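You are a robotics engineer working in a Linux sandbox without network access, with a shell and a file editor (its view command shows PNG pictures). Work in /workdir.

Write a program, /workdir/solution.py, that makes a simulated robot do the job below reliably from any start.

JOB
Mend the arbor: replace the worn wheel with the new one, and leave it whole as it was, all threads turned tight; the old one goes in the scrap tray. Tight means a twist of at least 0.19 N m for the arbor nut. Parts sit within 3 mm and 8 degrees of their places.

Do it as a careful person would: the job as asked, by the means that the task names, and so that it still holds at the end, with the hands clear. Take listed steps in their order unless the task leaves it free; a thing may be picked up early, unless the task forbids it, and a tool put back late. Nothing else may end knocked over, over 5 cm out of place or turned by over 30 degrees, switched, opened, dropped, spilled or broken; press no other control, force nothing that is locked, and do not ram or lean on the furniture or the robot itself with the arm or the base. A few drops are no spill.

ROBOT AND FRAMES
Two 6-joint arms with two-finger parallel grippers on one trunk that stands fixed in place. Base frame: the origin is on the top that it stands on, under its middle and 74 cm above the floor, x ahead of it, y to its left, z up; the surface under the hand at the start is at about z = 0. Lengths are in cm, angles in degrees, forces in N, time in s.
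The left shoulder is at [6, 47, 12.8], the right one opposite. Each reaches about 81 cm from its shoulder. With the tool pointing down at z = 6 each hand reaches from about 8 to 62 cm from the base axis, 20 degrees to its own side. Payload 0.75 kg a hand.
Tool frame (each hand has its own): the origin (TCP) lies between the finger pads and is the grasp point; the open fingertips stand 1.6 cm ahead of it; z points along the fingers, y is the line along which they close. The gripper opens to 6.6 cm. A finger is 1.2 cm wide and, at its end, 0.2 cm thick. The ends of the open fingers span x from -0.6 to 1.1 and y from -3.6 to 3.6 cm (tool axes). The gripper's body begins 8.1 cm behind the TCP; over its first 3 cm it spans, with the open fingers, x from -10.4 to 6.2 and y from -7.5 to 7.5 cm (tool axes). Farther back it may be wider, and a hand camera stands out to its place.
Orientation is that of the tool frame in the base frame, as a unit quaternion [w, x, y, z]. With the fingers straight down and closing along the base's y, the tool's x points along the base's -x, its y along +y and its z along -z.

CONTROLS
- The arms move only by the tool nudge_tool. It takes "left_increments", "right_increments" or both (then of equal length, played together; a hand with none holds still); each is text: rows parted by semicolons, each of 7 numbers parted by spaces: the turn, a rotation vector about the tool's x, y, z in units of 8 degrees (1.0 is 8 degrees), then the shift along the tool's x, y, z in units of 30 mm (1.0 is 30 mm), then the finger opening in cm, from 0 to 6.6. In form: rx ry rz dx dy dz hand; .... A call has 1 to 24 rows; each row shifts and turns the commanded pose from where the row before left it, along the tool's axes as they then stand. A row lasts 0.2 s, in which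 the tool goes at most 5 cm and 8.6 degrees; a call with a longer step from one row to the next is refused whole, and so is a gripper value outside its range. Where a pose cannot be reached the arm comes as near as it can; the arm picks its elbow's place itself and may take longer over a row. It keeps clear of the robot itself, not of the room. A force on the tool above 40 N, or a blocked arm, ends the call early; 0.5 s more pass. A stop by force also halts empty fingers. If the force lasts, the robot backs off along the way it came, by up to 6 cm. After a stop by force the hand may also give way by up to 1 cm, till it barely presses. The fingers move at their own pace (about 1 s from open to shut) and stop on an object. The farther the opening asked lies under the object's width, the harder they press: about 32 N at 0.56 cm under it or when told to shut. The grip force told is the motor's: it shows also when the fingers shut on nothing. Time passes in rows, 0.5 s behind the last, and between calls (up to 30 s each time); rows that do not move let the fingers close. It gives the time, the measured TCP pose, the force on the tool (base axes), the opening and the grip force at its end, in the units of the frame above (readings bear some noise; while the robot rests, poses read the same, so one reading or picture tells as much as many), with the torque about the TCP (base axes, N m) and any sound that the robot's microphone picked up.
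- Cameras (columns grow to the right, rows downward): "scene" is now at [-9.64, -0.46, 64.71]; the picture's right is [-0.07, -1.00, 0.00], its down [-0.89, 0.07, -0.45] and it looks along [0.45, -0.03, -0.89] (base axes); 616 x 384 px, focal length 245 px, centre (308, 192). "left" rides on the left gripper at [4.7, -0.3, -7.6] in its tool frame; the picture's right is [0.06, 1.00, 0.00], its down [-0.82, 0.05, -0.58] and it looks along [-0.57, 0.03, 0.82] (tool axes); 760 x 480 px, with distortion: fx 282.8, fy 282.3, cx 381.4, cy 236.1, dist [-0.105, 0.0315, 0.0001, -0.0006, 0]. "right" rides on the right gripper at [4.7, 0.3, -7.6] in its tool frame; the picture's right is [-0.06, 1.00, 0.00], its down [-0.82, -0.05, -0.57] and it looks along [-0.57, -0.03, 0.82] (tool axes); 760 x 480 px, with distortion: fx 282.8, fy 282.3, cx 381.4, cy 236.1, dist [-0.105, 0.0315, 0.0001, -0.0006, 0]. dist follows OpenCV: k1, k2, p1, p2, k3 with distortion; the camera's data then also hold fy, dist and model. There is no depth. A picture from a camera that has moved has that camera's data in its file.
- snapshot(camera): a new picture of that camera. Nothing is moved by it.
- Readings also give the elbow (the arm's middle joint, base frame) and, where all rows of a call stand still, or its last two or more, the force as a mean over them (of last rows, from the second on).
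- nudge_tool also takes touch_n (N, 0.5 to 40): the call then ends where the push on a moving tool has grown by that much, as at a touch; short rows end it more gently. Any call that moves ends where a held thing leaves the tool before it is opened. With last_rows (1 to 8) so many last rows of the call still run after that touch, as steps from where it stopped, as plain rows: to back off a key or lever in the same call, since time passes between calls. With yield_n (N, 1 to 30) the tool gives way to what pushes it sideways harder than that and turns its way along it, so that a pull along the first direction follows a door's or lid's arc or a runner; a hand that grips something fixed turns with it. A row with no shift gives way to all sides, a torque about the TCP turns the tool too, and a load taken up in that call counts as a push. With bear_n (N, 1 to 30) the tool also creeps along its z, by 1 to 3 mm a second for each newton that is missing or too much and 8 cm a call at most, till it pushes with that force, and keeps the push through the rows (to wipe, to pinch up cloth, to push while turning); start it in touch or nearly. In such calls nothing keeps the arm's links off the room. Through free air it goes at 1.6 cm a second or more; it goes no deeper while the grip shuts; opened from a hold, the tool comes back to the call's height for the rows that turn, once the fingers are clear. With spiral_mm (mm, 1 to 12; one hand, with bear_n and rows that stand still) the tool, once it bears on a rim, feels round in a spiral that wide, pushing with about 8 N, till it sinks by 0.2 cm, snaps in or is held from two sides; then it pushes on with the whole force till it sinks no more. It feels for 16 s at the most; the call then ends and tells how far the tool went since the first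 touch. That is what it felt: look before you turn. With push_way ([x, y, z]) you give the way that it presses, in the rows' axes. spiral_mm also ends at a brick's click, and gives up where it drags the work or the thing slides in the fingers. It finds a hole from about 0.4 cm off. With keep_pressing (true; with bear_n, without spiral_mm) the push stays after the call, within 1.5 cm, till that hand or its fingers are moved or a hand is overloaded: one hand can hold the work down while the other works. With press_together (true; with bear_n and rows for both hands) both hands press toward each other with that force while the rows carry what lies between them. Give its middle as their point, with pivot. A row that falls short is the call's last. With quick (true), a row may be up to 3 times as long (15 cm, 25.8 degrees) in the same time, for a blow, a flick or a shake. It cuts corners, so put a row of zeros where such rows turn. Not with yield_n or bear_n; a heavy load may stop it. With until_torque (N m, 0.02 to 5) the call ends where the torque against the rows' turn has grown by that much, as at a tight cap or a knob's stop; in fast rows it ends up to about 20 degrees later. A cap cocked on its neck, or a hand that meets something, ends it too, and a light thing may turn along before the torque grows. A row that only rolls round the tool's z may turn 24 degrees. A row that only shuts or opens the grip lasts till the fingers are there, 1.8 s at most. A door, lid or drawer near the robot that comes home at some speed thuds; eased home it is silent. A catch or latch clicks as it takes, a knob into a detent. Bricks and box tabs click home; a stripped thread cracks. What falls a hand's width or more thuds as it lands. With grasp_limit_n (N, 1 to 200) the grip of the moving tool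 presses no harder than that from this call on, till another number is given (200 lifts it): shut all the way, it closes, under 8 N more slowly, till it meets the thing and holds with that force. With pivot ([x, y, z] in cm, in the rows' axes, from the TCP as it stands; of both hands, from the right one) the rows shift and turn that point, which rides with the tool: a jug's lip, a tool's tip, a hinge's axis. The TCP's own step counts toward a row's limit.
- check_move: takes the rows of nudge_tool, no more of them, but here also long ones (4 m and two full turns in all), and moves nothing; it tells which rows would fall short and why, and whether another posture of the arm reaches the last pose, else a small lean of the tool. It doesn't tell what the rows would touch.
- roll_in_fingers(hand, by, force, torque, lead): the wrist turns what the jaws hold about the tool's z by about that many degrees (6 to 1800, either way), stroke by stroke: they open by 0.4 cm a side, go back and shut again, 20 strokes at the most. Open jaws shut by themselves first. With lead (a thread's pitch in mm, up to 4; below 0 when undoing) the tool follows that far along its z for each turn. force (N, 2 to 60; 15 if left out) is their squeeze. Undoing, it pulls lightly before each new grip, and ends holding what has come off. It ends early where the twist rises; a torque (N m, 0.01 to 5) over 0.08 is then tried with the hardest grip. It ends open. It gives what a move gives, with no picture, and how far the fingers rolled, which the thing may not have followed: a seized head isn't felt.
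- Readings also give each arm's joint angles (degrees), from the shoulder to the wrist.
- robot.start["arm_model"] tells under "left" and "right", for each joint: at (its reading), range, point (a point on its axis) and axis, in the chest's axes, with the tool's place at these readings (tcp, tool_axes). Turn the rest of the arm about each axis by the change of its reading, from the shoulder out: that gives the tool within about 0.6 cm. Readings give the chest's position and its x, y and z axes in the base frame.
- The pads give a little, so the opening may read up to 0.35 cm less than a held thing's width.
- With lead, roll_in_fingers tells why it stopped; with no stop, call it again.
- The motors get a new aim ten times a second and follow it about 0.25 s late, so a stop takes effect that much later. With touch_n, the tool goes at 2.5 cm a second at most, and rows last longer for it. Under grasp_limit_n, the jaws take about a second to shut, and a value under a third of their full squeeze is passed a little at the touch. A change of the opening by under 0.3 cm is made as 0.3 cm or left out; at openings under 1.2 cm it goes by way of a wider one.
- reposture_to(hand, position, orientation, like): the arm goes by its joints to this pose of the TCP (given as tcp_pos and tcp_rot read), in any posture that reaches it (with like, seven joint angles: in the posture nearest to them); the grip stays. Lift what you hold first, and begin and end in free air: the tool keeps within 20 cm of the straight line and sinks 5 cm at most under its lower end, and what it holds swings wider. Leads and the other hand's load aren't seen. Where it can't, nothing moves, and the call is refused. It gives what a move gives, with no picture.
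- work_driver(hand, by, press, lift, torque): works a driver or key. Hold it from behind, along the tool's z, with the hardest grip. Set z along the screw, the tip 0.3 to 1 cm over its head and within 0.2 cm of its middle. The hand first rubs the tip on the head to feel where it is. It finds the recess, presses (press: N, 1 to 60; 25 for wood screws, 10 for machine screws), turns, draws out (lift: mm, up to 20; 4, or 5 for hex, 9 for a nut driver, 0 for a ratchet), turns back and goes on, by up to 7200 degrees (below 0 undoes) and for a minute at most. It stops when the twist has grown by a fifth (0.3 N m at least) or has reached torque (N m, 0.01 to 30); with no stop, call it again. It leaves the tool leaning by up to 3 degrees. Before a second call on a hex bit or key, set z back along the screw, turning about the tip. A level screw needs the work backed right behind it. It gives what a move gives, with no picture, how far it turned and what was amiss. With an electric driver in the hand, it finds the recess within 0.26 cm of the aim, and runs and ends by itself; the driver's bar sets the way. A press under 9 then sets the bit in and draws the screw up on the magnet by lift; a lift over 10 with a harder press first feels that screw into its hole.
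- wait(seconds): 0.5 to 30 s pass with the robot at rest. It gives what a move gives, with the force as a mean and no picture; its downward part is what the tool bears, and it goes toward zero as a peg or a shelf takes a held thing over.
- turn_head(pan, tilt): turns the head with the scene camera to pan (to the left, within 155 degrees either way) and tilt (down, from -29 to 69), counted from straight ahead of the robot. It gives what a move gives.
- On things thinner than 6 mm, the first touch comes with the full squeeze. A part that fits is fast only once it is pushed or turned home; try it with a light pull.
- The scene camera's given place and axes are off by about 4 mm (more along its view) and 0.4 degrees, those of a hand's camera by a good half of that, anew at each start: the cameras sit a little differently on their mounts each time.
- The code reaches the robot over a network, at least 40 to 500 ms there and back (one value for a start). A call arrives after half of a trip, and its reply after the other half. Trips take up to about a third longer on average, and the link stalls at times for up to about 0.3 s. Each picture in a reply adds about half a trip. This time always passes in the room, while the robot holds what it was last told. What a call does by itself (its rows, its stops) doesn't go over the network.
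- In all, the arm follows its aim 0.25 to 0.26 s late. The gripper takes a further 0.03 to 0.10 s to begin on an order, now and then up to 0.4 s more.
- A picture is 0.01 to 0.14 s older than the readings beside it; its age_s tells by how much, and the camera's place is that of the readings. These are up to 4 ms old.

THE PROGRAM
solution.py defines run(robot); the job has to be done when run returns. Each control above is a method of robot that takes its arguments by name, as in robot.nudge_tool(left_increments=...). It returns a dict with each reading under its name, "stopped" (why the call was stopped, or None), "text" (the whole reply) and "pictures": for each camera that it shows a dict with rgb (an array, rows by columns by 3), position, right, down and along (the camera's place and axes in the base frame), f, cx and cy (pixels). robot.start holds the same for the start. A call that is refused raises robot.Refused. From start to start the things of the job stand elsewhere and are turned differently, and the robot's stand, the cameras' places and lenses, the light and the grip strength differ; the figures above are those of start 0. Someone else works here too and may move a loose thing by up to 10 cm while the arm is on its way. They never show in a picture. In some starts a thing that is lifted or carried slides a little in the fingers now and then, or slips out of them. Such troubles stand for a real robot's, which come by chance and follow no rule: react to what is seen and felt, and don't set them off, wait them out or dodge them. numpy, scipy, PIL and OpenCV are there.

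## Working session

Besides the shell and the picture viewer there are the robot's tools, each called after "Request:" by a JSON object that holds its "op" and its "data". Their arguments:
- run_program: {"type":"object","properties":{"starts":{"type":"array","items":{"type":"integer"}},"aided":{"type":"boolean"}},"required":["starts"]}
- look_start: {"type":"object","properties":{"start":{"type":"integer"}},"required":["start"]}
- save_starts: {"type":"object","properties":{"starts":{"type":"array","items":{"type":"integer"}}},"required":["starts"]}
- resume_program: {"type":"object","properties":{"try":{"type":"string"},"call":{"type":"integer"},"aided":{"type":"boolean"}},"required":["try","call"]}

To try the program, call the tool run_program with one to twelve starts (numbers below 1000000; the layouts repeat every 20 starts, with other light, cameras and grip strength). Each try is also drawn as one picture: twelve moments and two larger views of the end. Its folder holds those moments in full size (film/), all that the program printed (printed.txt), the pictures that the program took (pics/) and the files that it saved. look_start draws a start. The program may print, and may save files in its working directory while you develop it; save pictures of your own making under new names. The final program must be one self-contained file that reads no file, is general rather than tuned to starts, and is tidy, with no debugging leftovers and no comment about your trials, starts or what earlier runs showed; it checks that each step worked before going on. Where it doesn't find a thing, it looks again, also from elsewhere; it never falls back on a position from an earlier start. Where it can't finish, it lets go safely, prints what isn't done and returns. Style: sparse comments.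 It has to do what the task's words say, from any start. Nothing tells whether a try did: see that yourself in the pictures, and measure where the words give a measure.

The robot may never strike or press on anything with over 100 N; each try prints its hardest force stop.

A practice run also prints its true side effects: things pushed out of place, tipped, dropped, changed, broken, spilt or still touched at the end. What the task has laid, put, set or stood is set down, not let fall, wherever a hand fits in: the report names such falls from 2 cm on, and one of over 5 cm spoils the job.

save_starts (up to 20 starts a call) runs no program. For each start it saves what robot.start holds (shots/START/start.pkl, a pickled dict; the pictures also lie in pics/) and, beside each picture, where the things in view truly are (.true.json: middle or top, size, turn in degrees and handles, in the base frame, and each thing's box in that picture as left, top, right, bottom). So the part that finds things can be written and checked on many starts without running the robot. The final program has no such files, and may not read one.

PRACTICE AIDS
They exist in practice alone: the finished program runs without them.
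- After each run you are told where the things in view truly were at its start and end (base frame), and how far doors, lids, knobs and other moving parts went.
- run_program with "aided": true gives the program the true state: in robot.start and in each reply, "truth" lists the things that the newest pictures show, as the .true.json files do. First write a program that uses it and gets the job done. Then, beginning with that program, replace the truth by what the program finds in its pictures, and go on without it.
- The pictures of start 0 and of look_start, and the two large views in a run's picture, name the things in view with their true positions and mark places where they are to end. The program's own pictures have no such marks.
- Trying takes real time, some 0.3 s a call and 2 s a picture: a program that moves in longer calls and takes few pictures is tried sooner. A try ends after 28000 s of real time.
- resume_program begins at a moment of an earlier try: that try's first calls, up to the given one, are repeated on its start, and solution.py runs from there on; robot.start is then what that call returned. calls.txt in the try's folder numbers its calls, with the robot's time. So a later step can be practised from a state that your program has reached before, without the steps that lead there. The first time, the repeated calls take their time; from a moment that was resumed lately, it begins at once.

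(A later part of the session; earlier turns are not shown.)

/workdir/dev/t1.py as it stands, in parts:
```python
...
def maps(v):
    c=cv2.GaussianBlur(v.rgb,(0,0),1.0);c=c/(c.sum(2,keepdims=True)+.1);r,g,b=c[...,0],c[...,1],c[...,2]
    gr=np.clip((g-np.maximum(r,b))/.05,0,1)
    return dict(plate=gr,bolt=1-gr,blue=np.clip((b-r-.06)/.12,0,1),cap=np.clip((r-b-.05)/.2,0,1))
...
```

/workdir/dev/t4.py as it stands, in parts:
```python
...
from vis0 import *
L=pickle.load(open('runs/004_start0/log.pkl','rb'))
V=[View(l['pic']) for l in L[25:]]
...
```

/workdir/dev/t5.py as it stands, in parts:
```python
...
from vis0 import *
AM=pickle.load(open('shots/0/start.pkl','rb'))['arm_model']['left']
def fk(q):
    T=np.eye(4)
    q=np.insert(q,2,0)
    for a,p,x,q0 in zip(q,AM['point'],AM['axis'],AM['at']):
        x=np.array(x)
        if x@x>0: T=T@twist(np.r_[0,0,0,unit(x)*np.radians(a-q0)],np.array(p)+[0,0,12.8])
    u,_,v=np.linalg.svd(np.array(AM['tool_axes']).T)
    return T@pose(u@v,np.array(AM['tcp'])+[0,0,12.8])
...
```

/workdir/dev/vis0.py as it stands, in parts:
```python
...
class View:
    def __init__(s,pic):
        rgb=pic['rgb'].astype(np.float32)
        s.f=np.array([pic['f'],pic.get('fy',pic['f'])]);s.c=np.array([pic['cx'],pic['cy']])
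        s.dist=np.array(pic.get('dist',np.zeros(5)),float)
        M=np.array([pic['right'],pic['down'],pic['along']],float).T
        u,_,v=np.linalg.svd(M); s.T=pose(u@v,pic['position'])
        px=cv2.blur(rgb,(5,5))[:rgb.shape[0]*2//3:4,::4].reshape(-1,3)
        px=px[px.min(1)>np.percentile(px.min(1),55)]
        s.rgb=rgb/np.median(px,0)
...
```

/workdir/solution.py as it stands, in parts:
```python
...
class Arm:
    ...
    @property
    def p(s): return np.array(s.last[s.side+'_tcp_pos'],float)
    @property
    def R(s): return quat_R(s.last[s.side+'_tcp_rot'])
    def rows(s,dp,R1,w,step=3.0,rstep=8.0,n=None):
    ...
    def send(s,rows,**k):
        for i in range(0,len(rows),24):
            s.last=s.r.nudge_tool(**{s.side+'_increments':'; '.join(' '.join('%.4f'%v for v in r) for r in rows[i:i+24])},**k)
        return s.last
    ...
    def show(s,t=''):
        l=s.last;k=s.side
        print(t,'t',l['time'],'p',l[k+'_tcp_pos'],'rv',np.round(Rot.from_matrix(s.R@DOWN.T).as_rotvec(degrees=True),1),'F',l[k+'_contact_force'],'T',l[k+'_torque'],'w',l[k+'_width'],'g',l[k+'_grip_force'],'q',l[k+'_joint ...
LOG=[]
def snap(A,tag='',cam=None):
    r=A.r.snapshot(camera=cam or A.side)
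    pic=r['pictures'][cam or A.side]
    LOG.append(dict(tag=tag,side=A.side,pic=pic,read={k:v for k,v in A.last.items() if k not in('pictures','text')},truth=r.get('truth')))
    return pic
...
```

View /tmp/m.png

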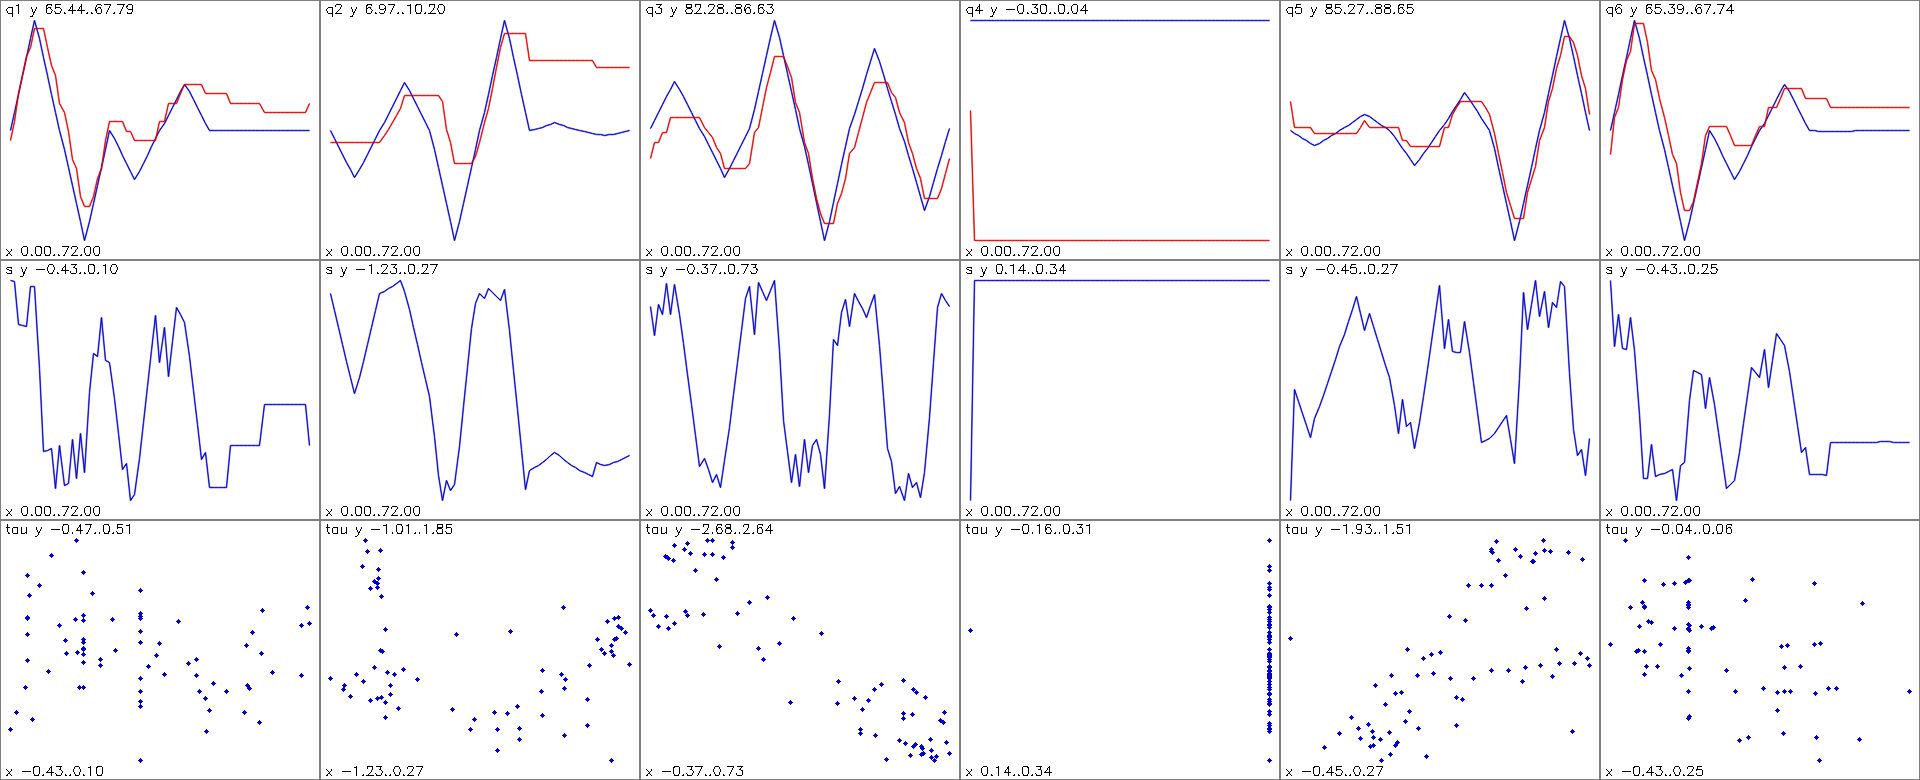

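```bash
cd /workdir
cat > dev/core.py <<'EOF'
import numpy as np
import cv2
from scipy.optimize import least_squares
from scipy.spatial.transform import Rotation

UP = np.array([0.0, 0.0, 1.0])
DOWN = np.diag([-1.0, 1.0, -1.0])
OPEN = 6.6
TIP = 1.65

PLATE = (5.51, 6.51, 1.45)
BOLTS = [(4.355 * a, 5.355 * b) for a in (-1, 1) for b in (-1, 1)]


class Trouble(Exception):
    pass


# ---------------------------------------------------------------- geometry

def unit(v):
    return v / (np.linalg.norm(v, axis=-1, keepdims=True) + 1e-12)


def turn(vec):
    return cv2.Rodrigues(np.asarray(vec, float))[0]


def turn_of(R):
    return Rotation.from_matrix(R).as_rotvec()


def yawed(degrees):
    return turn(np.radians(degrees) * UP)


def pose(R, p):
    T = np.eye(4)
    T[:3, :3], T[:3, 3] = R, p
    return T


def shift(x, y, z):
    return pose(np.eye(3), (x, y, z))


def inv(T):
    return pose(T[:3, :3].T, -T[:3, :3].T @ T[:3, 3])


def apply(T, P):
    return np.asarray(P, float) @ T[:3, :3].T + T[:3, 3]


def twist(x, centre):
    R = turn(x[3:6])
    return pose(R, centre - R @ centre + x[:3])


def gap(A, B):
    """Shift and rotation vector that lead from pose B to pose A."""
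    return np.r_[A[:3, 3] - B[:3, 3], turn_of(A[:3, :3] @ B[:3, :3].T)]


def between(A, B, t):
    d = gap(B, A) * t
    return pose(turn(d[3:]) @ A[:3, :3], A[:3, 3] + d[:3])


def square_up(M):
    u, _, v = np.linalg.svd(np.asarray(M, float))
    return u @ v


# ---------------------------------------------------------------- pictures

def sample(image, uv):
    flat = uv.reshape(len(uv), -1, 2).astype(np.float32)
    out = cv2.remap(image, flat[..., 0], flat[..., 1], cv2.INTER_LINEAR, borderMode=cv2.BORDER_REPLICATE)
    return out.reshape(uv.shape[:-1] + image.shape[2:])


class View:
    """A white-balanced picture with its lens and its camera's pose."""

    def __init__(self, pic):
        rgb = np.asarray(pic['rgb'], np.float32)
        self.size = np.array(rgb.shape[1::-1])
        self.f = np.array([pic['f'], pic.get('fy', pic['f'])])
        self.c = np.array([pic['cx'], pic['cy']])
        self.dist = np.array(pic.get('dist', np.zeros(5)), float)
        self.given = pose(square_up(np.array([pic['right'], pic['down'], pic['along']]).T), pic['position'])
        self.camera = self.given
        px = cv2.blur(rgb, (5, 5))[:len(rgb) * 2 // 3:4, ::4].reshape(-1, 3)
        px = px[px.min(1) >= np.percentile(px.min(1), 55)]
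        self.rgb = rgb / np.maximum(np.median(px, 0), 1)
        self.blocked = np.zeros(rgb.shape[:2], np.uint8)
        self.maps = {}

    def project(self, Q):
        z = np.maximum(Q[..., 2], 1e-2)
        x, y = np.clip(Q[..., 0] / z, -4, 4), np.clip(Q[..., 1] / z, -4, 4)
        k1, k2, p1, p2, k3 = self.dist
        r2 = x * x + y * y
        k = 1 + r2 * (k1 + r2 * (k2 + r2 * k3))
        return self.c + self.f * np.stack([x * k + 2 * p1 * x * y + p2 * (r2 + 2 * x * x),
                                           y * k + 2 * p2 * x * y + p1 * (r2 + 2 * y * y)], -1)

    def pixel(self, P):
        return self.project(apply(inv(self.camera), P))

    def free(self, uv):
        inside = ((uv > 3) & (uv < self.size - 4)).all(-1)
        at = np.clip(np.rint(uv), 0, self.size - 1).astype(int)
        return inside & (self.blocked[at[..., 1], at[..., 0]] == 0)

    def block(self, Q, margin):
        """Marks what a convex thing, given in the camera's axes, hides."""
        hull = cv2.convexHull(np.int32(self.project(Q)))
        cv2.fillConvexPoly(self.blocked, hull, 1)
        cv2.polylines(self.blocked, [hull], True, 1, 2 * margin)

    def colour(self, name):
        """Per pixel, from 0 to 1, how much it has that colour."""
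        if name not in self.maps:
            soft = cv2.GaussianBlur(self.rgb, (0, 0), 0.9)
            total = soft.sum(2)
            r, g, b = np.moveaxis(soft, 2, 0) / (total + 0.1)
            value = {
                'green': lambda: (g - np.maximum(r, b)) / 0.05,
                'bolt': lambda: 1 - (g - np.maximum(r, b)) / 0.05,
                'blue': lambda: np.minimum((b - r - 0.05) / 0.1, (b - g - 0.01) / 0.05),
                'yellow': lambda: np.minimum(r - b - 0.08, (g - b - 0.06) * 2) / 0.15,
                'red': lambda: (r - g - 0.04) / 0.1,
                'dark': lambda: 1.25 - total / 2.2,
            }[name]()
            self.maps[name] = np.clip(value, 0, 1).astype(np.float32)
        return self.maps[name]


class Drum:
    """An upright cylinder of a model. Without a colour it only hides others."""

    def __init__(self, colour, radius, low, high, at=(0, 0)):
        self.colour, self.radius, self.low, self.high = colour, radius, low, high
        self.at = np.array([at[0], at[1], 0.0])

    def raised(self, z):
        return Drum(self.colour, self.radius, self.low + z, self.high + z, self.at)

    def corners(self):
        a = np.linspace(0, 2 * np.pi, 24, endpoint=False)
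        ring = self.at + self.radius * np.c_[np.cos(a), np.sin(a), 0 * a]
        return np.vstack([ring + self.low * UP, ring + self.high * UP])

    def outline(self, eye):
        """Points of the outline seen from eye, with tangents and outward directions."""
        a = np.linspace(0, 2 * np.pi, int(np.clip(self.radius * 26, 12, 60)), endpoint=False)
        out, along = np.c_[np.cos(a), np.sin(a), 0 * a], np.c_[-np.sin(a), np.cos(a), 0 * a]
        e = (eye - self.at) * [1, 1, 0]
        facing = out @ e > self.radius
        pieces = []
        for z, sign in ((self.high, 1), (self.low, -1)):
            m = facing != (sign * (eye[2] - z) > 0)
            pieces.append((self.at + self.radius * out[m] + z * UP, along[m], out[m] + sign * 0.3 * UP))
        n = int((self.high - self.low) * np.linalg.norm(e) / np.linalg.norm(eye - self.high * UP) / 0.2)
        if n and np.linalg.norm(e) > 1.05 * self.radius:
            z = self.low + (np.arange(n) + 0.5) / n * (self.high - self.low)
            for sign in (-1, 1):
                side = turn(sign * np.arccos(self.radius / np.linalg.norm(e)) * UP) @ unit(e)
                pieces.append((self.at + self.radius * side + z[:, None] * UP, np.tile(UP, (n, 1)), np.tile(side, (n, 1))))
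        return [np.vstack(c) for c in zip(*pieces)]

    def hides(self, P, eye):
        d = P - eye
        dz = np.where(abs(d[:, 2]) < 1e-6, 1e-6, d[:, 2])
        lo, hi = np.clip(np.sort([(self.low - eye[2]) / dz, (self.high - eye[2]) / dz], 0), 0, 0.99)
        e = (self.at - eye)[:2]
        t = np.clip(d[:, :2] @ e / ((d[:, :2] ** 2).sum(1) + 1e-9), lo, hi)
        return (hi > lo) & (np.linalg.norm(t[:, None] * d[:, :2] - e, axis=1) < self.radius + 0.12)


class Slab:
    """A box that stands on the origin of a model."""

    def __init__(self, colour, half_x, half_y, height):
        self.colour, self.half, self.height = colour, (half_x, half_y), height

    def outline(self, eye):
        pieces = []
        for axis in (0, 1):
            along = np.eye(3)[1 - axis]
            s = np.arange(0.8 - self.half[1 - axis], self.half[1 - axis] - 0.7, 0.35)
            for out in (np.eye(3)[axis], -np.eye(3)[axis]):
                z = 0 if eye @ out > self.half[axis] else self.height
                pieces.append((self.half[axis] * out + s[:, None] * along + z * UP,
                               np.tile(along, (len(s), 1)), np.tile(out, (len(s), 1))))
        return [np.vstack(c) for c in zip(*pieces)]

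    def hides(self, P, eye):
        return np.zeros(len(P), bool)


def contour(view, T, model):
    """The model's visible outline: colours, points, pixels and outward normals. T leads from model to camera."""
    eye = inv(T)[:3, 3]
    pieces = []
    for solid in model:
        if solid.colour:
            P, along, out = solid.outline(eye)
            seen = np.ones(len(P), bool)
            for other in model:
                if other is not solid:
                    seen &= ~other.hides(P, eye)
            pieces.append((np.full(seen.sum(), solid.colour, object), P[seen], along[seen], out[seen]))
    names, P, along, out = [np.concatenate(c) for c in zip(*pieces)]
    uv = view.project(apply(T, P))
    normal = unit(view.project(apply(T, P + 0.01 * along)) - uv)[:, ::-1] * [1, -1]
    normal *= np.sign(((view.project(apply(T, P + 0.01 * out)) - uv) * normal).sum(1))[:, None]
    seen = view.free(uv) & (apply(T, P)[:, 2] > 1)
    return names[seen], P[seen], uv[seen], normal[seen]


def find_edges(view, names, uv, normal, reach):
    """How far along each normal the edge lies; NaN where there is none."""
    s = np.arange(-reach - 1, reach + 1.01, 0.25)
    grid = (uv[:, None, None] + s[:, None, None] * normal[:, None, None]
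            + np.linspace(-1.5, 1.5, 4)[:, None] * (normal[:, ::-1] * [1, -1])[:, None, None])
    profile = sample(view.rgb, grid).mean(2)
    score = np.linalg.norm(profile[:, :-8] - profile[:, 8:], axis=2) / 0.05
    s = s[4:-4]
    if reach > 2.5:
        for name in set(names) - {'steel'}:
            profile = sample(view.colour(name), grid[names == name]).mean(2)
            score[names == name] = (profile[:, :-8] - profile[:, 8:]) / 0.08
        score = score * np.exp(-0.35 * (s / reach) ** 2)
    best = score.argmax(1)
    return np.where((score.max(1) > 1) & (best > 0) & (best < len(s) - 1), s[best], np.nan)


def fit_model(view, T, model, centre, spread, reaches, edges=contour):
    """Moves the model, by about spread (cm, degrees) around centre, onto the picture's edges.

    Gives the new transform, the share of the outline that lies on an edge, and the number of such points."""
    spread = np.r_[spread[:3], np.radians(spread[3:])]
    x, start, hits = np.zeros(6), T, np.zeros(0, bool)
    for reach in reaches:
        names, P, uv, normal = edges(view, T, model)
        if len(P) < 8:
            return start, 0.0, 0
        d = find_edges(view, names, uv, normal, reach)
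        ok = np.isfinite(d)
        aim = uv[ok] + d[ok, None] * normal[ok]

        def miss(y):
            return ((view.project(apply(start @ twist(y, centre), P[ok])) - aim) * normal[ok]).sum(1)

        scale = max(0.6, reach / 4)
        for _ in range(4):
            r = miss(x)
            J = np.array([miss(x + e) - r for e in 1e-4 * np.eye(6)]).T / 1e-4
            w = 0.25 / (1 + (r / scale) ** 2) / scale ** 2
            x = x - np.linalg.solve(J.T @ (w[:, None] * J) + np.diag(spread ** -2), J.T @ (w * r) + x / spread ** 2)
        T = start @ twist(x, centre)
        hits = np.zeros(len(P), bool)
        hits[ok] = abs(miss(x)) < 1.0
    return T, hits.mean(), hits.sum()


def best_shift(view, T, model, reach, edges=contour):
    """The shift in the picture that best lays the model's outline on its colours."""
    names, _, uv, normal = edges(view, T, model)
    steps = np.arange(-reach, reach + 1, 2.0)
    shifts = np.stack(np.meshgrid(steps, steps), -1).reshape(-1, 1, 2)
    score = np.zeros(len(shifts))
    for name in set(names) - {'bolt', 'steel'}:
        m = names == name
        for depth in (2.5, 6):
            score += (sample(view.colour(name), uv[m] - depth * normal[m] + shifts)
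                      - sample(view.colour(name), uv[m] + depth * normal[m] + shifts)).sum(1)
    return shifts[score.argmax(), 0]


def finger_edges(view, T, opening):
    """The fingers' outline, in the form that contour gives. T leads from tool to camera."""
    P, along, out = [], [], []
    for side, back, front in ((-1, (0.0, 0.145), (1.03, 0.338)), (1, (-0.07, 0.185), (0.98, 0.333))):
        for a, b, n, o in (((back[0] - back[1] * 0.4, 1.25), (back[0] - back[1] * 3.6, -1.95), 24, (-1, 0, 0)),
                           ((front[0] + front[1] * 0.4, 1.25), (front[0] + front[1] * 5.6, -3.95), 36, (1, 0, 0)),
                           ((0.15, TIP + 0.02), (0.8, TIP + 0.02), 14, (0, 0, 1))):
            a, b = (np.array([x, side * opening / 2, z]) for x, z in (a, b))
            P.append(np.linspace(a, b, n))
            along.append(np.tile(b - a, (n, 1)))
            out.append(np.tile(o, (n, 1)))
    P, along, out = np.vstack(P), np.vstack(along), np.vstack(out)
    uv = view.project(apply(T, P))
    normal = unit(view.project(apply(T, P + 0.01 * along)) - uv)[:, ::-1] * [1, -1]
    normal *= np.sign(((view.project(apply(T, P + 0.01 * out)) - uv) * normal).sum(1))[:, None]
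    return np.full(len(P), 'dark', object), P, uv, normal


def block_fingers(view, T, opening):
    for side in (-1, 1):
        face = [(-0.1, 0, TIP), (1.05, 0, TIP), (-0.1, 0.3, TIP), (1.05, 0.3, TIP)]
        face += [(x, y, z) for z, xs, ys in ((-2, (-0.7, 1.8), (0, 1.3)), (-5.5, (-1.3, 2.5), (0, 2.4))) for x in xs for y in ys]
        face += [(x, 6, -5.5) for x in (-1.3, 2.5)]
        view.block(apply(T, (np.array(face) + [0, opening / 2, 0]) * [1, side, 1]), 4)


# ---------------------------------------------------------------- an arm

class Hand:
    """One arm. Poses are the tool's true ones: the readings, corrected by what its camera has shown."""

    PLAY = np.radians([0.18, 0.55, 0.42, 0.25, 0.25, 0.2])

    def __init__(self, robot, side):
        self.robot, self.side = robot, side
        start = robot.start
        model = start['arm_model'][side]
        chest = pose(square_up(np.array(start['chest axes']).T), start['chest position'])
        self.joints = [i for i, a in enumerate(model['axis']) if np.any(a)]
        self.points = apply(chest, model['point'])[self.joints]
        self.axes = unit(np.array(model['axis'], float)[self.joints]) @ chest[:3, :3].T
        self.home_q = np.radians(model['at'])[self.joints]
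        self.range = np.radians(model['range'])[self.joints]
        self.home = chest @ pose(square_up(np.array(model['tool_axes']).T), model['tcp'])
        self.slack = np.zeros(6)
        self.take(start)
        self.opening = min(self.width, OPEN)
        self.given_mount = inv(self.chain(self.q)[0]) @ View(start['pictures'][side]).given
        self.mount = self.given_mount
        self.errors = np.zeros(11)
        self.local = np.eye(4)
        self.sightings = []

    def chain(self, q):
        T, columns = np.eye(4), []
        for angle, point, axis in zip(q - self.home_q, self.points, self.axes):
            columns.append((apply(T, point), T[:3, :3] @ axis))
            T = T @ twist(np.r_[0, 0, 0, axis * angle], point)
        T = T @ self.home
        points, axes = map(np.array, zip(*columns))
        return T, np.vstack([np.cross(axes, T[:3, 3] - points).T, axes.T])

    def modelled(self, q, errors):
        """Errors: the joints' offsets, a shift of the base, and the sag of shoulder and elbow with the reach."""
        reach = (np.linalg.norm((self.chain(q)[0][:3, 3] - self.points[0])[:2]) - 40) / 20
        T, J = self.chain(q + errors[:6] + reach * np.r_[0, errors[9:], 0, 0, 0])
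        return shift(*errors[6:9]) @ T, J

    def true_at(self, q):
        T, J = self.modelled(q, self.errors)
        return self.local @ T, J

    @staticmethod
    def solve(forward, T, q):
        weight = np.array([1, 1, 1, 20, 20, 20])
        for _ in range(30):
            now, J = forward(q)
            miss, J = gap(T, now) * weight, J * weight[:, None]
            if abs(miss).max() < 0.003:
                return q, True
            step = np.linalg.solve(J.T @ J + 0.05 * np.eye(6), J.T @ miss)
            q = q + step / max(1, abs(step).max() / 0.3)
        return q, False

    def reaches(self, T):
        q, ok = self.solve(self.true_at, T, self.q)
        return ok and (q > self.range[:, 0] + [0.1, 0.1, 0.3, 0.1, 0.1, 0.1]).all() and (q < self.range[:, 1] - 0.1).all()

    def take(self, reply):
        self.reply = reply
        w, x, y, z = reply[self.side + '_tcp_rot']
        read = pose(Rotation.from_quat([x, y, z, w]).as_matrix(), reply[self.side + '_tcp_pos'])
        self.q = self.solve(self.chain, read, np.radians(reply[self.side + '_joint angles'])[self.joints])[0]
        self.width = reply[self.side + '_width']
        self.force = np.array(reply[self.side + '_contact_force'])

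    @property
    def tool(self):
        return self.true_at(self.q)[0]

    def look(self):
        view = View(self.robot.snapshot(camera=self.side)['pictures'][self.side])
        view.camera = self.tool @ self.mount
        block_fingers(view, inv(self.mount), self.width)
        return view

    def find_mount(self, view):
        """Where the camera really sits, from the open fingers in its picture."""
        T = inv(self.given_mount)
        du, dv = best_shift(view, T, self.width, 16, finger_edges)
        T = shift(du * 10 / view.f[0], dv * 10 / view.f[1], 0) @ T
        T, share, _ = fit_model(view, T, self.width, self.given_mount[:3, 3], [0.6, 0.6, 0.6, 0.2, 0.2, 0.2],
                                (14, 10, 7, 5, 3, 2, 2), finger_edges)
        if share > 0.6:
            self.mount = inv(T)
        return share

    def sighted(self, camera, learn):
        """Takes in the camera's true pose as a picture has shown it."""
        if learn:
            self.sightings.append((self.q, camera))
            spread = np.r_[np.radians([3, 3, 3, 5, 5, 4]), 0.5, 0.5, 0.4, np.radians([0.5, 0.5])]
            noise = np.r_[[0.05] * 3, np.radians([0.15] * 3)]
            self.errors = spread * least_squares(lambda x: np.r_[np.concatenate(
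                [gap(c @ inv(self.mount), self.modelled(q, x * spread)[0]) / noise for q, c in self.sightings]), x],
                self.errors / spread, max_nfev=6).x
        self.local = camera @ inv(self.mount) @ inv(self.modelled(self.q, self.errors)[0])

    def send(self, rows, **options):
        text = '; '.join(' '.join('%.4f' % v for v in row) for row in rows)
        self.take(self.robot.nudge_tool(**{self.side + '_increments': text}, **options))
        return self.reply['stopped']

    def follow(self, poses, **options):
        """One row for each pose. Every joint is led ahead by its play, so that friction doesn't hold it back."""
        for first in range(0, len(poses), 24):
            q, slack, rows = self.q, self.slack, []
            before = self.chain(q + slack)[0]
            for T in poses[first:first + 24]:
                after, ok = self.solve(self.true_at, T, q)
                if not ok:
                    raise Trouble('a place is out of reach')
                way = after - q
                slack = np.where(way > 0, np.minimum(slack + 12 * way, np.maximum(slack * 0, self.PLAY)),
                                 np.maximum(slack + 12 * way, -self.PLAY))
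                q = after
                aim = self.chain(q + slack)[0]
                step = inv(before) @ aim
                rows.append(np.r_[np.degrees(turn_of(step[:3, :3])) / 8, step[:3, 3] / 3, self.opening])
                before = aim
            stopped = self.send(rows, **options)
            self.slack = np.zeros(6) if stopped else np.clip(q + slack - self.q, -self.PLAY, self.PLAY)
            if stopped:
                return stopped
        return None

    def move(self, *targets, step=2.5, **options):
        poses, at = [], self.tool
        for T in targets:
            d = gap(T, at)
            n = int(max(np.linalg.norm(d[:3]) / step, np.degrees(np.linalg.norm(d[3:])) / 6.5)) + 1
            poses += [between(at, T, (i + 1) / n) for i in range(n)]
            at = T
        return self.follow(poses, **options)

    def settle(self, T, within=0.06, tries=6):
        for _ in range(tries):
            d = gap(T, self.tool)
            if np.linalg.norm(d[:2]) < within and abs(d[2]) < 2 * within and np.linalg.norm(d[3:5]) < 0.08 * within:
                return True
            self.move(T)
        return False

    def grip(self, opening, **options):
        self.opening = opening
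        return self.send([[0, 0, 0, 0, 0, 0, opening]], **options)
EOF
cat > dev/t6.py <<'EOF'
import sys,pickle;sys.path.insert(0,'dev')
from core import *
class Rb: pass
ims=[];al={'left':[],'right':[]}
for s in range(20):
    rb=Rb();rb.start=pickle.load(open(f'shots/{s}/start.pkl','rb'))
    o=''
    for side in('left','right'):
        h=Hand(rb,side);v=View(rb.start['pictures'][side]);sh=h.find_mount(v)
        d=gap(h.mount,h.given_mount);al[side].append(d)
        o+=f' {side} {sh:.2f} {np.round(d[:3],2)} {np.round(np.degrees(d[3:]),2)}'
        if s<3:
            block_fingers(v,inv(h.mount),6.6);im=(np.clip(v.rgb*.8,0,1)**.6*255).astype(np.uint8);im[...,1]+=v.blocked*30
            for a in finger_edges(v,inv(h.mount),6.6)[2]: cv2.circle(im,tuple(np.int32(a+.5)),1,(255,0,0),-1)
            ims.append(im[120:])
    print(s,o)
for k in al: print(k,np.mean(al[k],0).round(3),np.std(al[k],0).round(3))
cv2.imwrite('/tmp/m.png',np.vstack([np.hstack(ims[i:i+2]) for i in(0,2,4)])[...,::-1])
EOF
time python3 dev/t6.py
```

```text
0  left 1.00 [ 0.55 -0.01 -0.41] [-0.09 -0.22  0.08] right 0.80 [ 0.14 -0.07  0.15] [-0.34 -0.33  0.36]
1  left 0.68 [-0.01  0.03  0.41] [-0.2  -0.29  0.14] right 0.74 [ 0.2   0.07 -0.22] [-0.24 -0.29  0.24]
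2  left 0.94 [0.23 0.36 0.2 ] [-0.18 -0.39  0.03] right 0.74 [ 0.08 -0.09  0.18] [-0.36 -0.29  0.33]
3  left 0.73 [-0.01  0.08  0.36] [-0.2  -0.27  0.1 ] right 0.97 [ 0.54 -0.02 -0.34] [-0.55 -0.    0.46]
4  left 0.88 [ 0.41  0.3  -0.24] [-0.29 -0.34  0.26] right 0.88 [ 0.31  0.01 -0.28] [-0.36 -0.26  0.38]
5  left 0.71 [-0.03 -0.05 -0.17] [-0.04 -0.17  0.02] right 0.87 [0.11 0.04 0.33] [-0.38 -0.34  0.38]
6  left 0.97 [ 0.58 -0.09 -0.5 ] [-0.09 -0.12  0.15] right 0.61 [ 0.04 -0.07 -0.11] [-0.29 -0.22  0.22]
7  left 0.78 [0.17 0.08 0.  ] [-0.21 -0.44  0.2 ] right 0.89 [ 0.16 -0.08  0.2 ] [-0.35 -0.4   0.35]
8  left 0.99 [0.16 0.19 0.46] [-0.33 -0.5   0.27] right 0.68 [-0.16 -0.22  0.21] [-0.28 -0.11  0.27]
9  left 1.00 [ 0.39 -0.06  0.04] [-0.06 -0.09  0.05] right 0.77 [ 0.03 -0.06  0.25] [-0.22 -0.4   0.22]
10  left 0.89 [ 0.31  0.19 -0.06] [-0.19 -0.47  0.22] right 0.72 [-0.05 -0.14  0.09] [-0.19 -0.27  0.1 ]
11  left 0.70 [-0.2  0.1  0.7] [-0.19 -0.21  0.16] right 0.78 [ 0.12 -0.01 -0.05] [-0.29 -0.3   0.34]
12  left 0.99 [0.2  0.06 0.32] [-0.21 -0.55  0.1 ] right 0.67 [-0.02 -0.    0.13] [-0.34 -0.22  0.28]
13  left 0.66 [-0.01  0.05  0.07] [-0.13 -0.17  0.07] right 0.52 [0. 0. 0.] [0. 0. 0.]
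14  left 0.80 [ 0.03 -0.27  0.46] [-0.06 -0.48 -0.01] right 0.78 [ 0.18  0.02 -0.16] [-0.37 -0.25  0.36]
15  left 0.99 [ 0.38 -0.06 -0.02] [-0.07 -0.26  0.02] right 0.88 [ 0.21 -0.07  0.09] [-0.31 -0.23  0.33]
16  left 0.93 [ 0.31  0.22 -0.15] [-0.2  -0.53  0.19] right 0.99 [ 0.2  -0.27  0.33] [-0.47 -0.36  0.49]
17  left 0.65 [ 0.02 -0.17  0.25] [-0.13 -0.41  0.17] right 0.55 [0. 0. 0.] [0. 0. 0.]
18  left 0.74 [-0.02 -0.06  0.22] [-0.05 -0.28  0.09] right 0.93 [ 0.18 -0.17  0.4 ] [-0.45 -0.34  0.48]
19  left 0.64 [ 0.04  0.01 -0.21] [-0.06 -0.22  0.09] right 1.00 [ 0.47 -0.17 -0.13] [-0.47 -0.02  0.37]
left [ 0.175  0.045  0.087 -0.003 -0.006  0.002] [0.208 0.151 0.308 0.001 0.002 0.001]
right [ 0.137 -0.065  0.055 -0.005 -0.004  0.005] [0.164 0.088 0.208 0.002 0.002 0.002]
real	0m3.545s
user	0m2.990s
sys	0m0.220s
```

View /tmp/m.png

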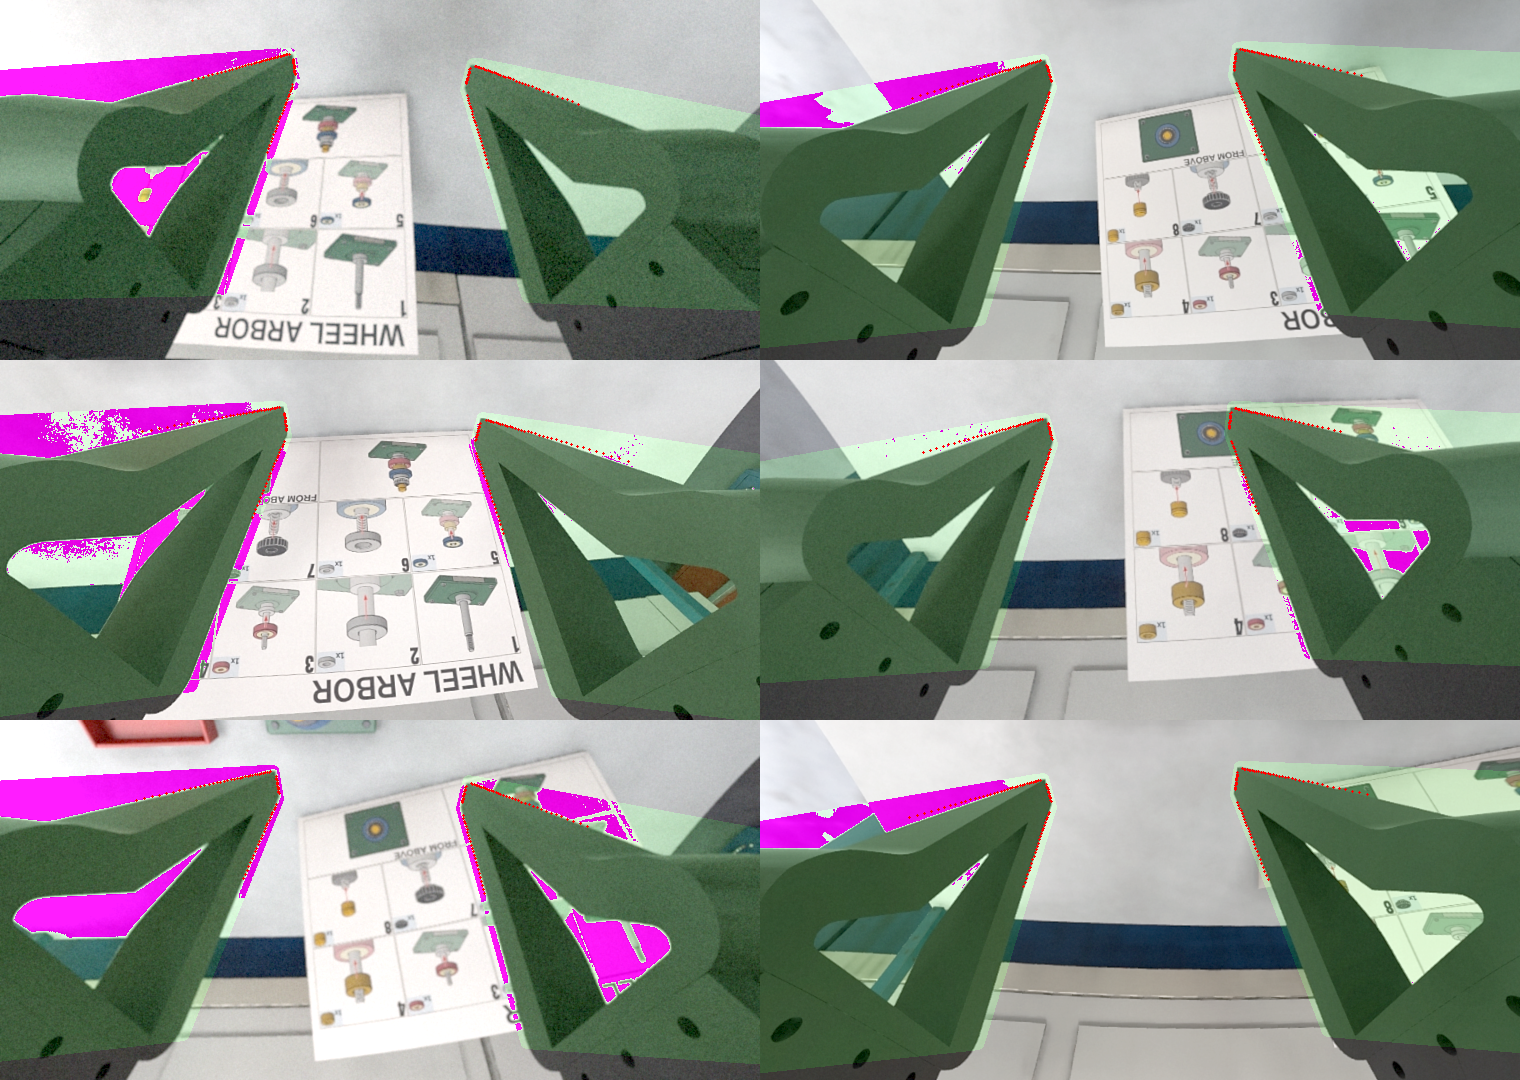

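```bash
cd /workdir; cat > dev/find.py <<'EOF'


# ---------------------------------------------------------------- finding things

GRID = 0.2


def top_view(view, image, z, middle, half):
    """The image as it would lie on the level z, with the places of its cells and where it was seen."""
    g = np.arange(-half, half + 1e-6, GRID)
    P = np.stack(np.meshgrid(g + middle[0], g + middle[1], [z], indexing='ij'), -1)[:, :, 0]
    uv = view.pixel(P)
    seen = view.free(uv) & (apply(inv(view.camera), P)[..., 2] > 1)
    return sample(image, uv) * seen, P, seen


def find_box(view, colour, sides, z):
    """The pose of a box of that colour and size on the table, its shorter side along x."""
    image, P, _ = top_view(view, view.colour(colour), z, (25, 0), 45)
    mask = cv2.morphologyEx(np.uint8(image > 0.5), cv2.MORPH_OPEN, np.ones((3, 3)))
    best = None
    for outline in cv2.findContours(mask, cv2.RETR_EXTERNAL, cv2.CHAIN_APPROX_NONE)[0]:
        corners = cv2.boxPoints(cv2.minAreaRect(outline))[:, ::-1] * GRID + P[0, 0, :2]
        short, long = sorted([corners[1] - corners[0], corners[2] - corners[1]], key=np.linalg.norm)
        miss = abs(np.linalg.norm(short) - sides[0]) + abs(np.linalg.norm(long) - sides[1])
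        if miss < 4 and (best is None or miss < best[0]):
            yaw = (np.degrees(np.arctan2(short[1], short[0])) + 90) % 180 - 90
            best = miss, pose(yawed(yaw), [*corners.mean(0), 0])
    return best and best[1]
EOF
cat > dev/dbg.py <<'EOF'
import pickle, os
LOG=[]
_look=Hand.look
def _dbg_look(self):
    r=self.robot.snapshot(camera=self.side)
    class R:
        def snapshot(s,camera): return r
    robot,self.robot=self.robot,R()
    try: v=_look(self)
    finally: self.robot=robot
    pic=dict(r['pictures'][self.side]); pic['rgb']=cv2.imencode('.png',pic['rgb'],[cv2.IMWRITE_PNG_COMPRESSION,1])[1]
    v.rec=dict(pic=pic,side=self.side,q=self.q.copy(),tool=self.tool,mount=self.mount,given_mount=self.given_mount,width=self.width,truth=r.get('truth'),tag=TAG[0],time=self.reply.get('time'))
    LOG.append(v.rec); self.truth=r.get('truth'); v.index=len(LOG)-1
    return v
Hand.look=_dbg_look
TAG=['']
def show(h,t=''):
    T=h.tool;l=h.reply
    print('%s t%.0f'%(t,l.get('time',0)),'p',np.round(T[:3,3],2),'z',np.round(np.degrees(T[:2,2]),1),'yaw %.0f'%np.degrees(np.arctan2(-T[0,1],T[1,1])),'F',h.force,'T',l[h.side+'_torque'],'w',h.width,'g',l[h.side+'_grip_force'],'stop:',l.get('stopped'),'|',l.get('sound',''))
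def extra(h):
    keys=('time','left_','right_','chest','head','left joints','right joints')
    print('   >>',' / '.join(x for x in h.reply['text'].split('\n') if not x.startswith(keys)))
def truth(h,*names):
    print('   truth',[(t['name'],t['centre'],t['yaw'],t['tilt']) for t in (h.truth or []) if 'centre' in t and any(n in t['name'] for n in names)])
def dump(): pickle.dump(LOG,open('log.pkl','wb'))
EOF
cat > dev/load.py <<'EOF'
import sys,pickle,glob;sys.path.insert(0,'/workdir/dev')
exec(open('/workdir/dev/core.py').read());exec(open('/workdir/dev/find.py').read())
def load(run):
    return pickle.load(open(glob.glob(f'/workdir/runs/{run:03d}_*')[0]+'/log.pkl','rb'))
def view_of(l):
    p=dict(l['pic']);p['rgb']=cv2.imdecode(p['rgb'],1);v=View(p);v.camera=l['tool']@l['mount'];block_fingers(v,inv(l['mount']),l['width']);return v
def pretty(v,s=1):
    im=(np.clip(v.rgb*.75,0,1)**.7*255).astype(np.uint8)
    return cv2.resize(im,None,fx=s,fy=s,interpolation=cv2.INTER_CUBIC) if s!=1 else im
def dots(im,uv,s=1,c=(255,0,0)):
    for a in uv: cv2.circle(im,tuple(int(x) for x in (a+.5)*s),1,c,-1)
def tile(ims,cols,out='/tmp/m.png'):
    h=max(i.shape[0] for i in ims);w=max(i.shape[1] for i in ims);W=np.zeros((h*((len(ims)+cols-1)//cols),w*cols,3),np.uint8)
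    for k,i in enumerate(ims): W[k//cols*h:k//cols*h+i.shape[0],k%cols*w:k%cols*w+i.shape[1]]=i
    cv2.imwrite(out,W[...,::-1])
def label(im,t): cv2.putText(im,str(t),(4,14),0,.5,(255,255,0),1,cv2.LINE_AA);return im
EOF
cat > dev/t7.py <<'EOF'
from load import *
import json
for s in range(20):
    st=pickle.load(open(f'/workdir/shots/{s}/start.pkl','rb'));v=View(st['pictures']['scene'])
    tr={t['name']:t['centre'] for t in json.load(open(f'/workdir/shots/{s}/pics/000_scene.true.json'))['things'] if 'centre' in t}
    A=find_box(v,'green',(11,13),1.0);B=find_box(v,'red',(12,14),1.6)
    f=lambda A,n:None if A is None else (np.round(A[:2,3]-tr[n][:2],1),round(np.degrees(turn_of(A[:3,:3])[2]),1))
    print(s,f(A,'thread cap'),f(B,'scrap tray'))
EOF
cd dev; python3 t7.py; cd ..
cat > dev/e1.py <<'EOF'

BASE=[Slab('green',*PLATE)]+[Drum('bolt',.47,1.45,1.7,b) for b in BOLTS]
FULL=BASE+[Drum(None,2.9,4.4,6),Drum('blue',2.9,7.8,9.1),Drum(None,2,9.1,10.1),Drum(None,1.9,10.7,11.7),Drum('yellow',1.02,11.9,13.25)]
def locate(h,A,model,rough=False,learn=False):
    v=h.look();T=inv(v.camera)@A
    if rough:
        du,dv=best_shift(v,T,model,60);T=pose(turn([-dv/v.f[1],du/v.f[0],0]),[0,0,0])@T
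        T,sh,n=fit_model(v,T,model,np.array([0,0,6.]),[2,2,2,6,6,6],(16,14,10,7,5,4,3,2,2))
    else: T,sh,n=fit_model(v,T,model,np.array([0,0,6.]),[.5,.5,.5,2,2,2],(10,7,5,3,2,2))
    before=h.tool
    if sh>.5: h.sighted(A@inv(T),learn)
    v.rec['camera']=A@inv(T)
    d=gap(h.tool,before);print('  loc %.2f %d'%(sh,n),np.round(d[:3],2),np.round(np.degrees(d[3:]),2))
    return v
def at(A,z,yaw=0,dx=0,dy=0): return pose(yawed(yaw)@DOWN,A[:3,3]+[dx,dy,z])
def run(robot):
    A=find_box(View(robot.start['pictures']['scene']),'green',(11,13),1.0)
    R=Hand(robot,'right');L=Hand(robot,'left')
    R.move(pose(DOWN,[22,-30,26]))
    L.move(at(A,20));show(L)
    locate(L,A,FULL,True,True)
    L.move(at(A,18));show(L);locate(L,A,FULL,False,True)
    TAG[0]='roll'
    for y in(-80,-150,80,0):
        L.move(at(A,18,y/2 if abs(y)>100 else y),at(A,18,y)) if y!=80 else L.move(at(A,18,-30),at(A,18,y))
        show(L);locate(L,A,FULL,False,False)
    TAG[0]='fing'
    L.move(pose(yawed(90)@DOWN,[22,24,16]))
    for w in(6.6,5,3.5,2):
        L.grip(w);show(L);L.look()
    dump()
EOF
cat dev/core.py dev/find.py dev/dbg.py dev/e1.py > solution.py
```

```text
0 (array([0.6, 0.4]), np.float64(0.0)) (array([0.8, 0.2]), np.float64(0.0))
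1 (array([0.1, 0.9]), np.float64(1.3)) (array([0.5, 0.8]), np.float64(0.0))
2 (array([-0.7,  0.1]), np.float64(0.0)) (array([-0.4,  0. ]), np.float64(0.0))
3 (array([0.8, 0.2]), np.float64(0.0)) (array([0.8, 0.1]), np.float64(0.0))
4 (array([-0.5,  0.3]), np.float64(0.0)) (array([-0.3,  0.5]), np.float64(0.0))
5 (array([0.3, 0.1]), np.float64(0.0)) (array([ 0.5, -0.3]), np.float64(0.0))
6 (array([0.2, 0.5]), np.float64(0.0)) (array([0.4, 0.4]), np.float64(0.0))
7 (array([0. , 0.5]), np.float64(0.0)) (array([0.3, 0.4]), np.float64(0.0))
8 (array([-0.1,  0.7]), np.float64(0.0)) (array([0. , 0.6]), np.float64(0.0))
9 (array([ 0.4, -0.2]), np.float64(0.0)) (array([ 0.7, -0.6]), np.float64(0.0))
10 (array([-0., -1.]), np.float64(0.0)) (array([ 0.1, -1.2]), np.float64(-1.0))
11 (array([-0.4,  0. ]), np.float64(0.0)) (array([-0.1, -0.2]), np.float64(0.0))
12 (array([ 0.1, -0.2]), np.float64(0.0)) (array([ 0.3, -0.2]), np.float64(0.0))
13 (array([-0. ,  0.7]), np.float64(0.0)) (array([0.1, 0.3]), np.float64(0.0))
14 (array([0.4, 0.2]), np.float64(1.1)) (array([0.8, 0.1]), np.float64(0.0))
15 (array([-0.5, -0.6]), np.float64(0.0)) (array([-0.2, -0.9]), np.float64(0.0))
16 (array([0.8, 0.3]), np.float64(0.0)) (array([ 0.9, -0.2]), np.float64(0.0))
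17 (array([0.1, 0.2]), np.float64(0.0)) (array([0.3, 0.3]), np.float64(0.0))
18 (array([ 0.3, -0.1]), np.float64(0.0)) (array([ 0.3, -0.3]), np.float64(0.0))
19 (array([0.9, 0.5]), np.float64(0.0)) (array([0.9, 0.3]), np.float64(0.0))
```

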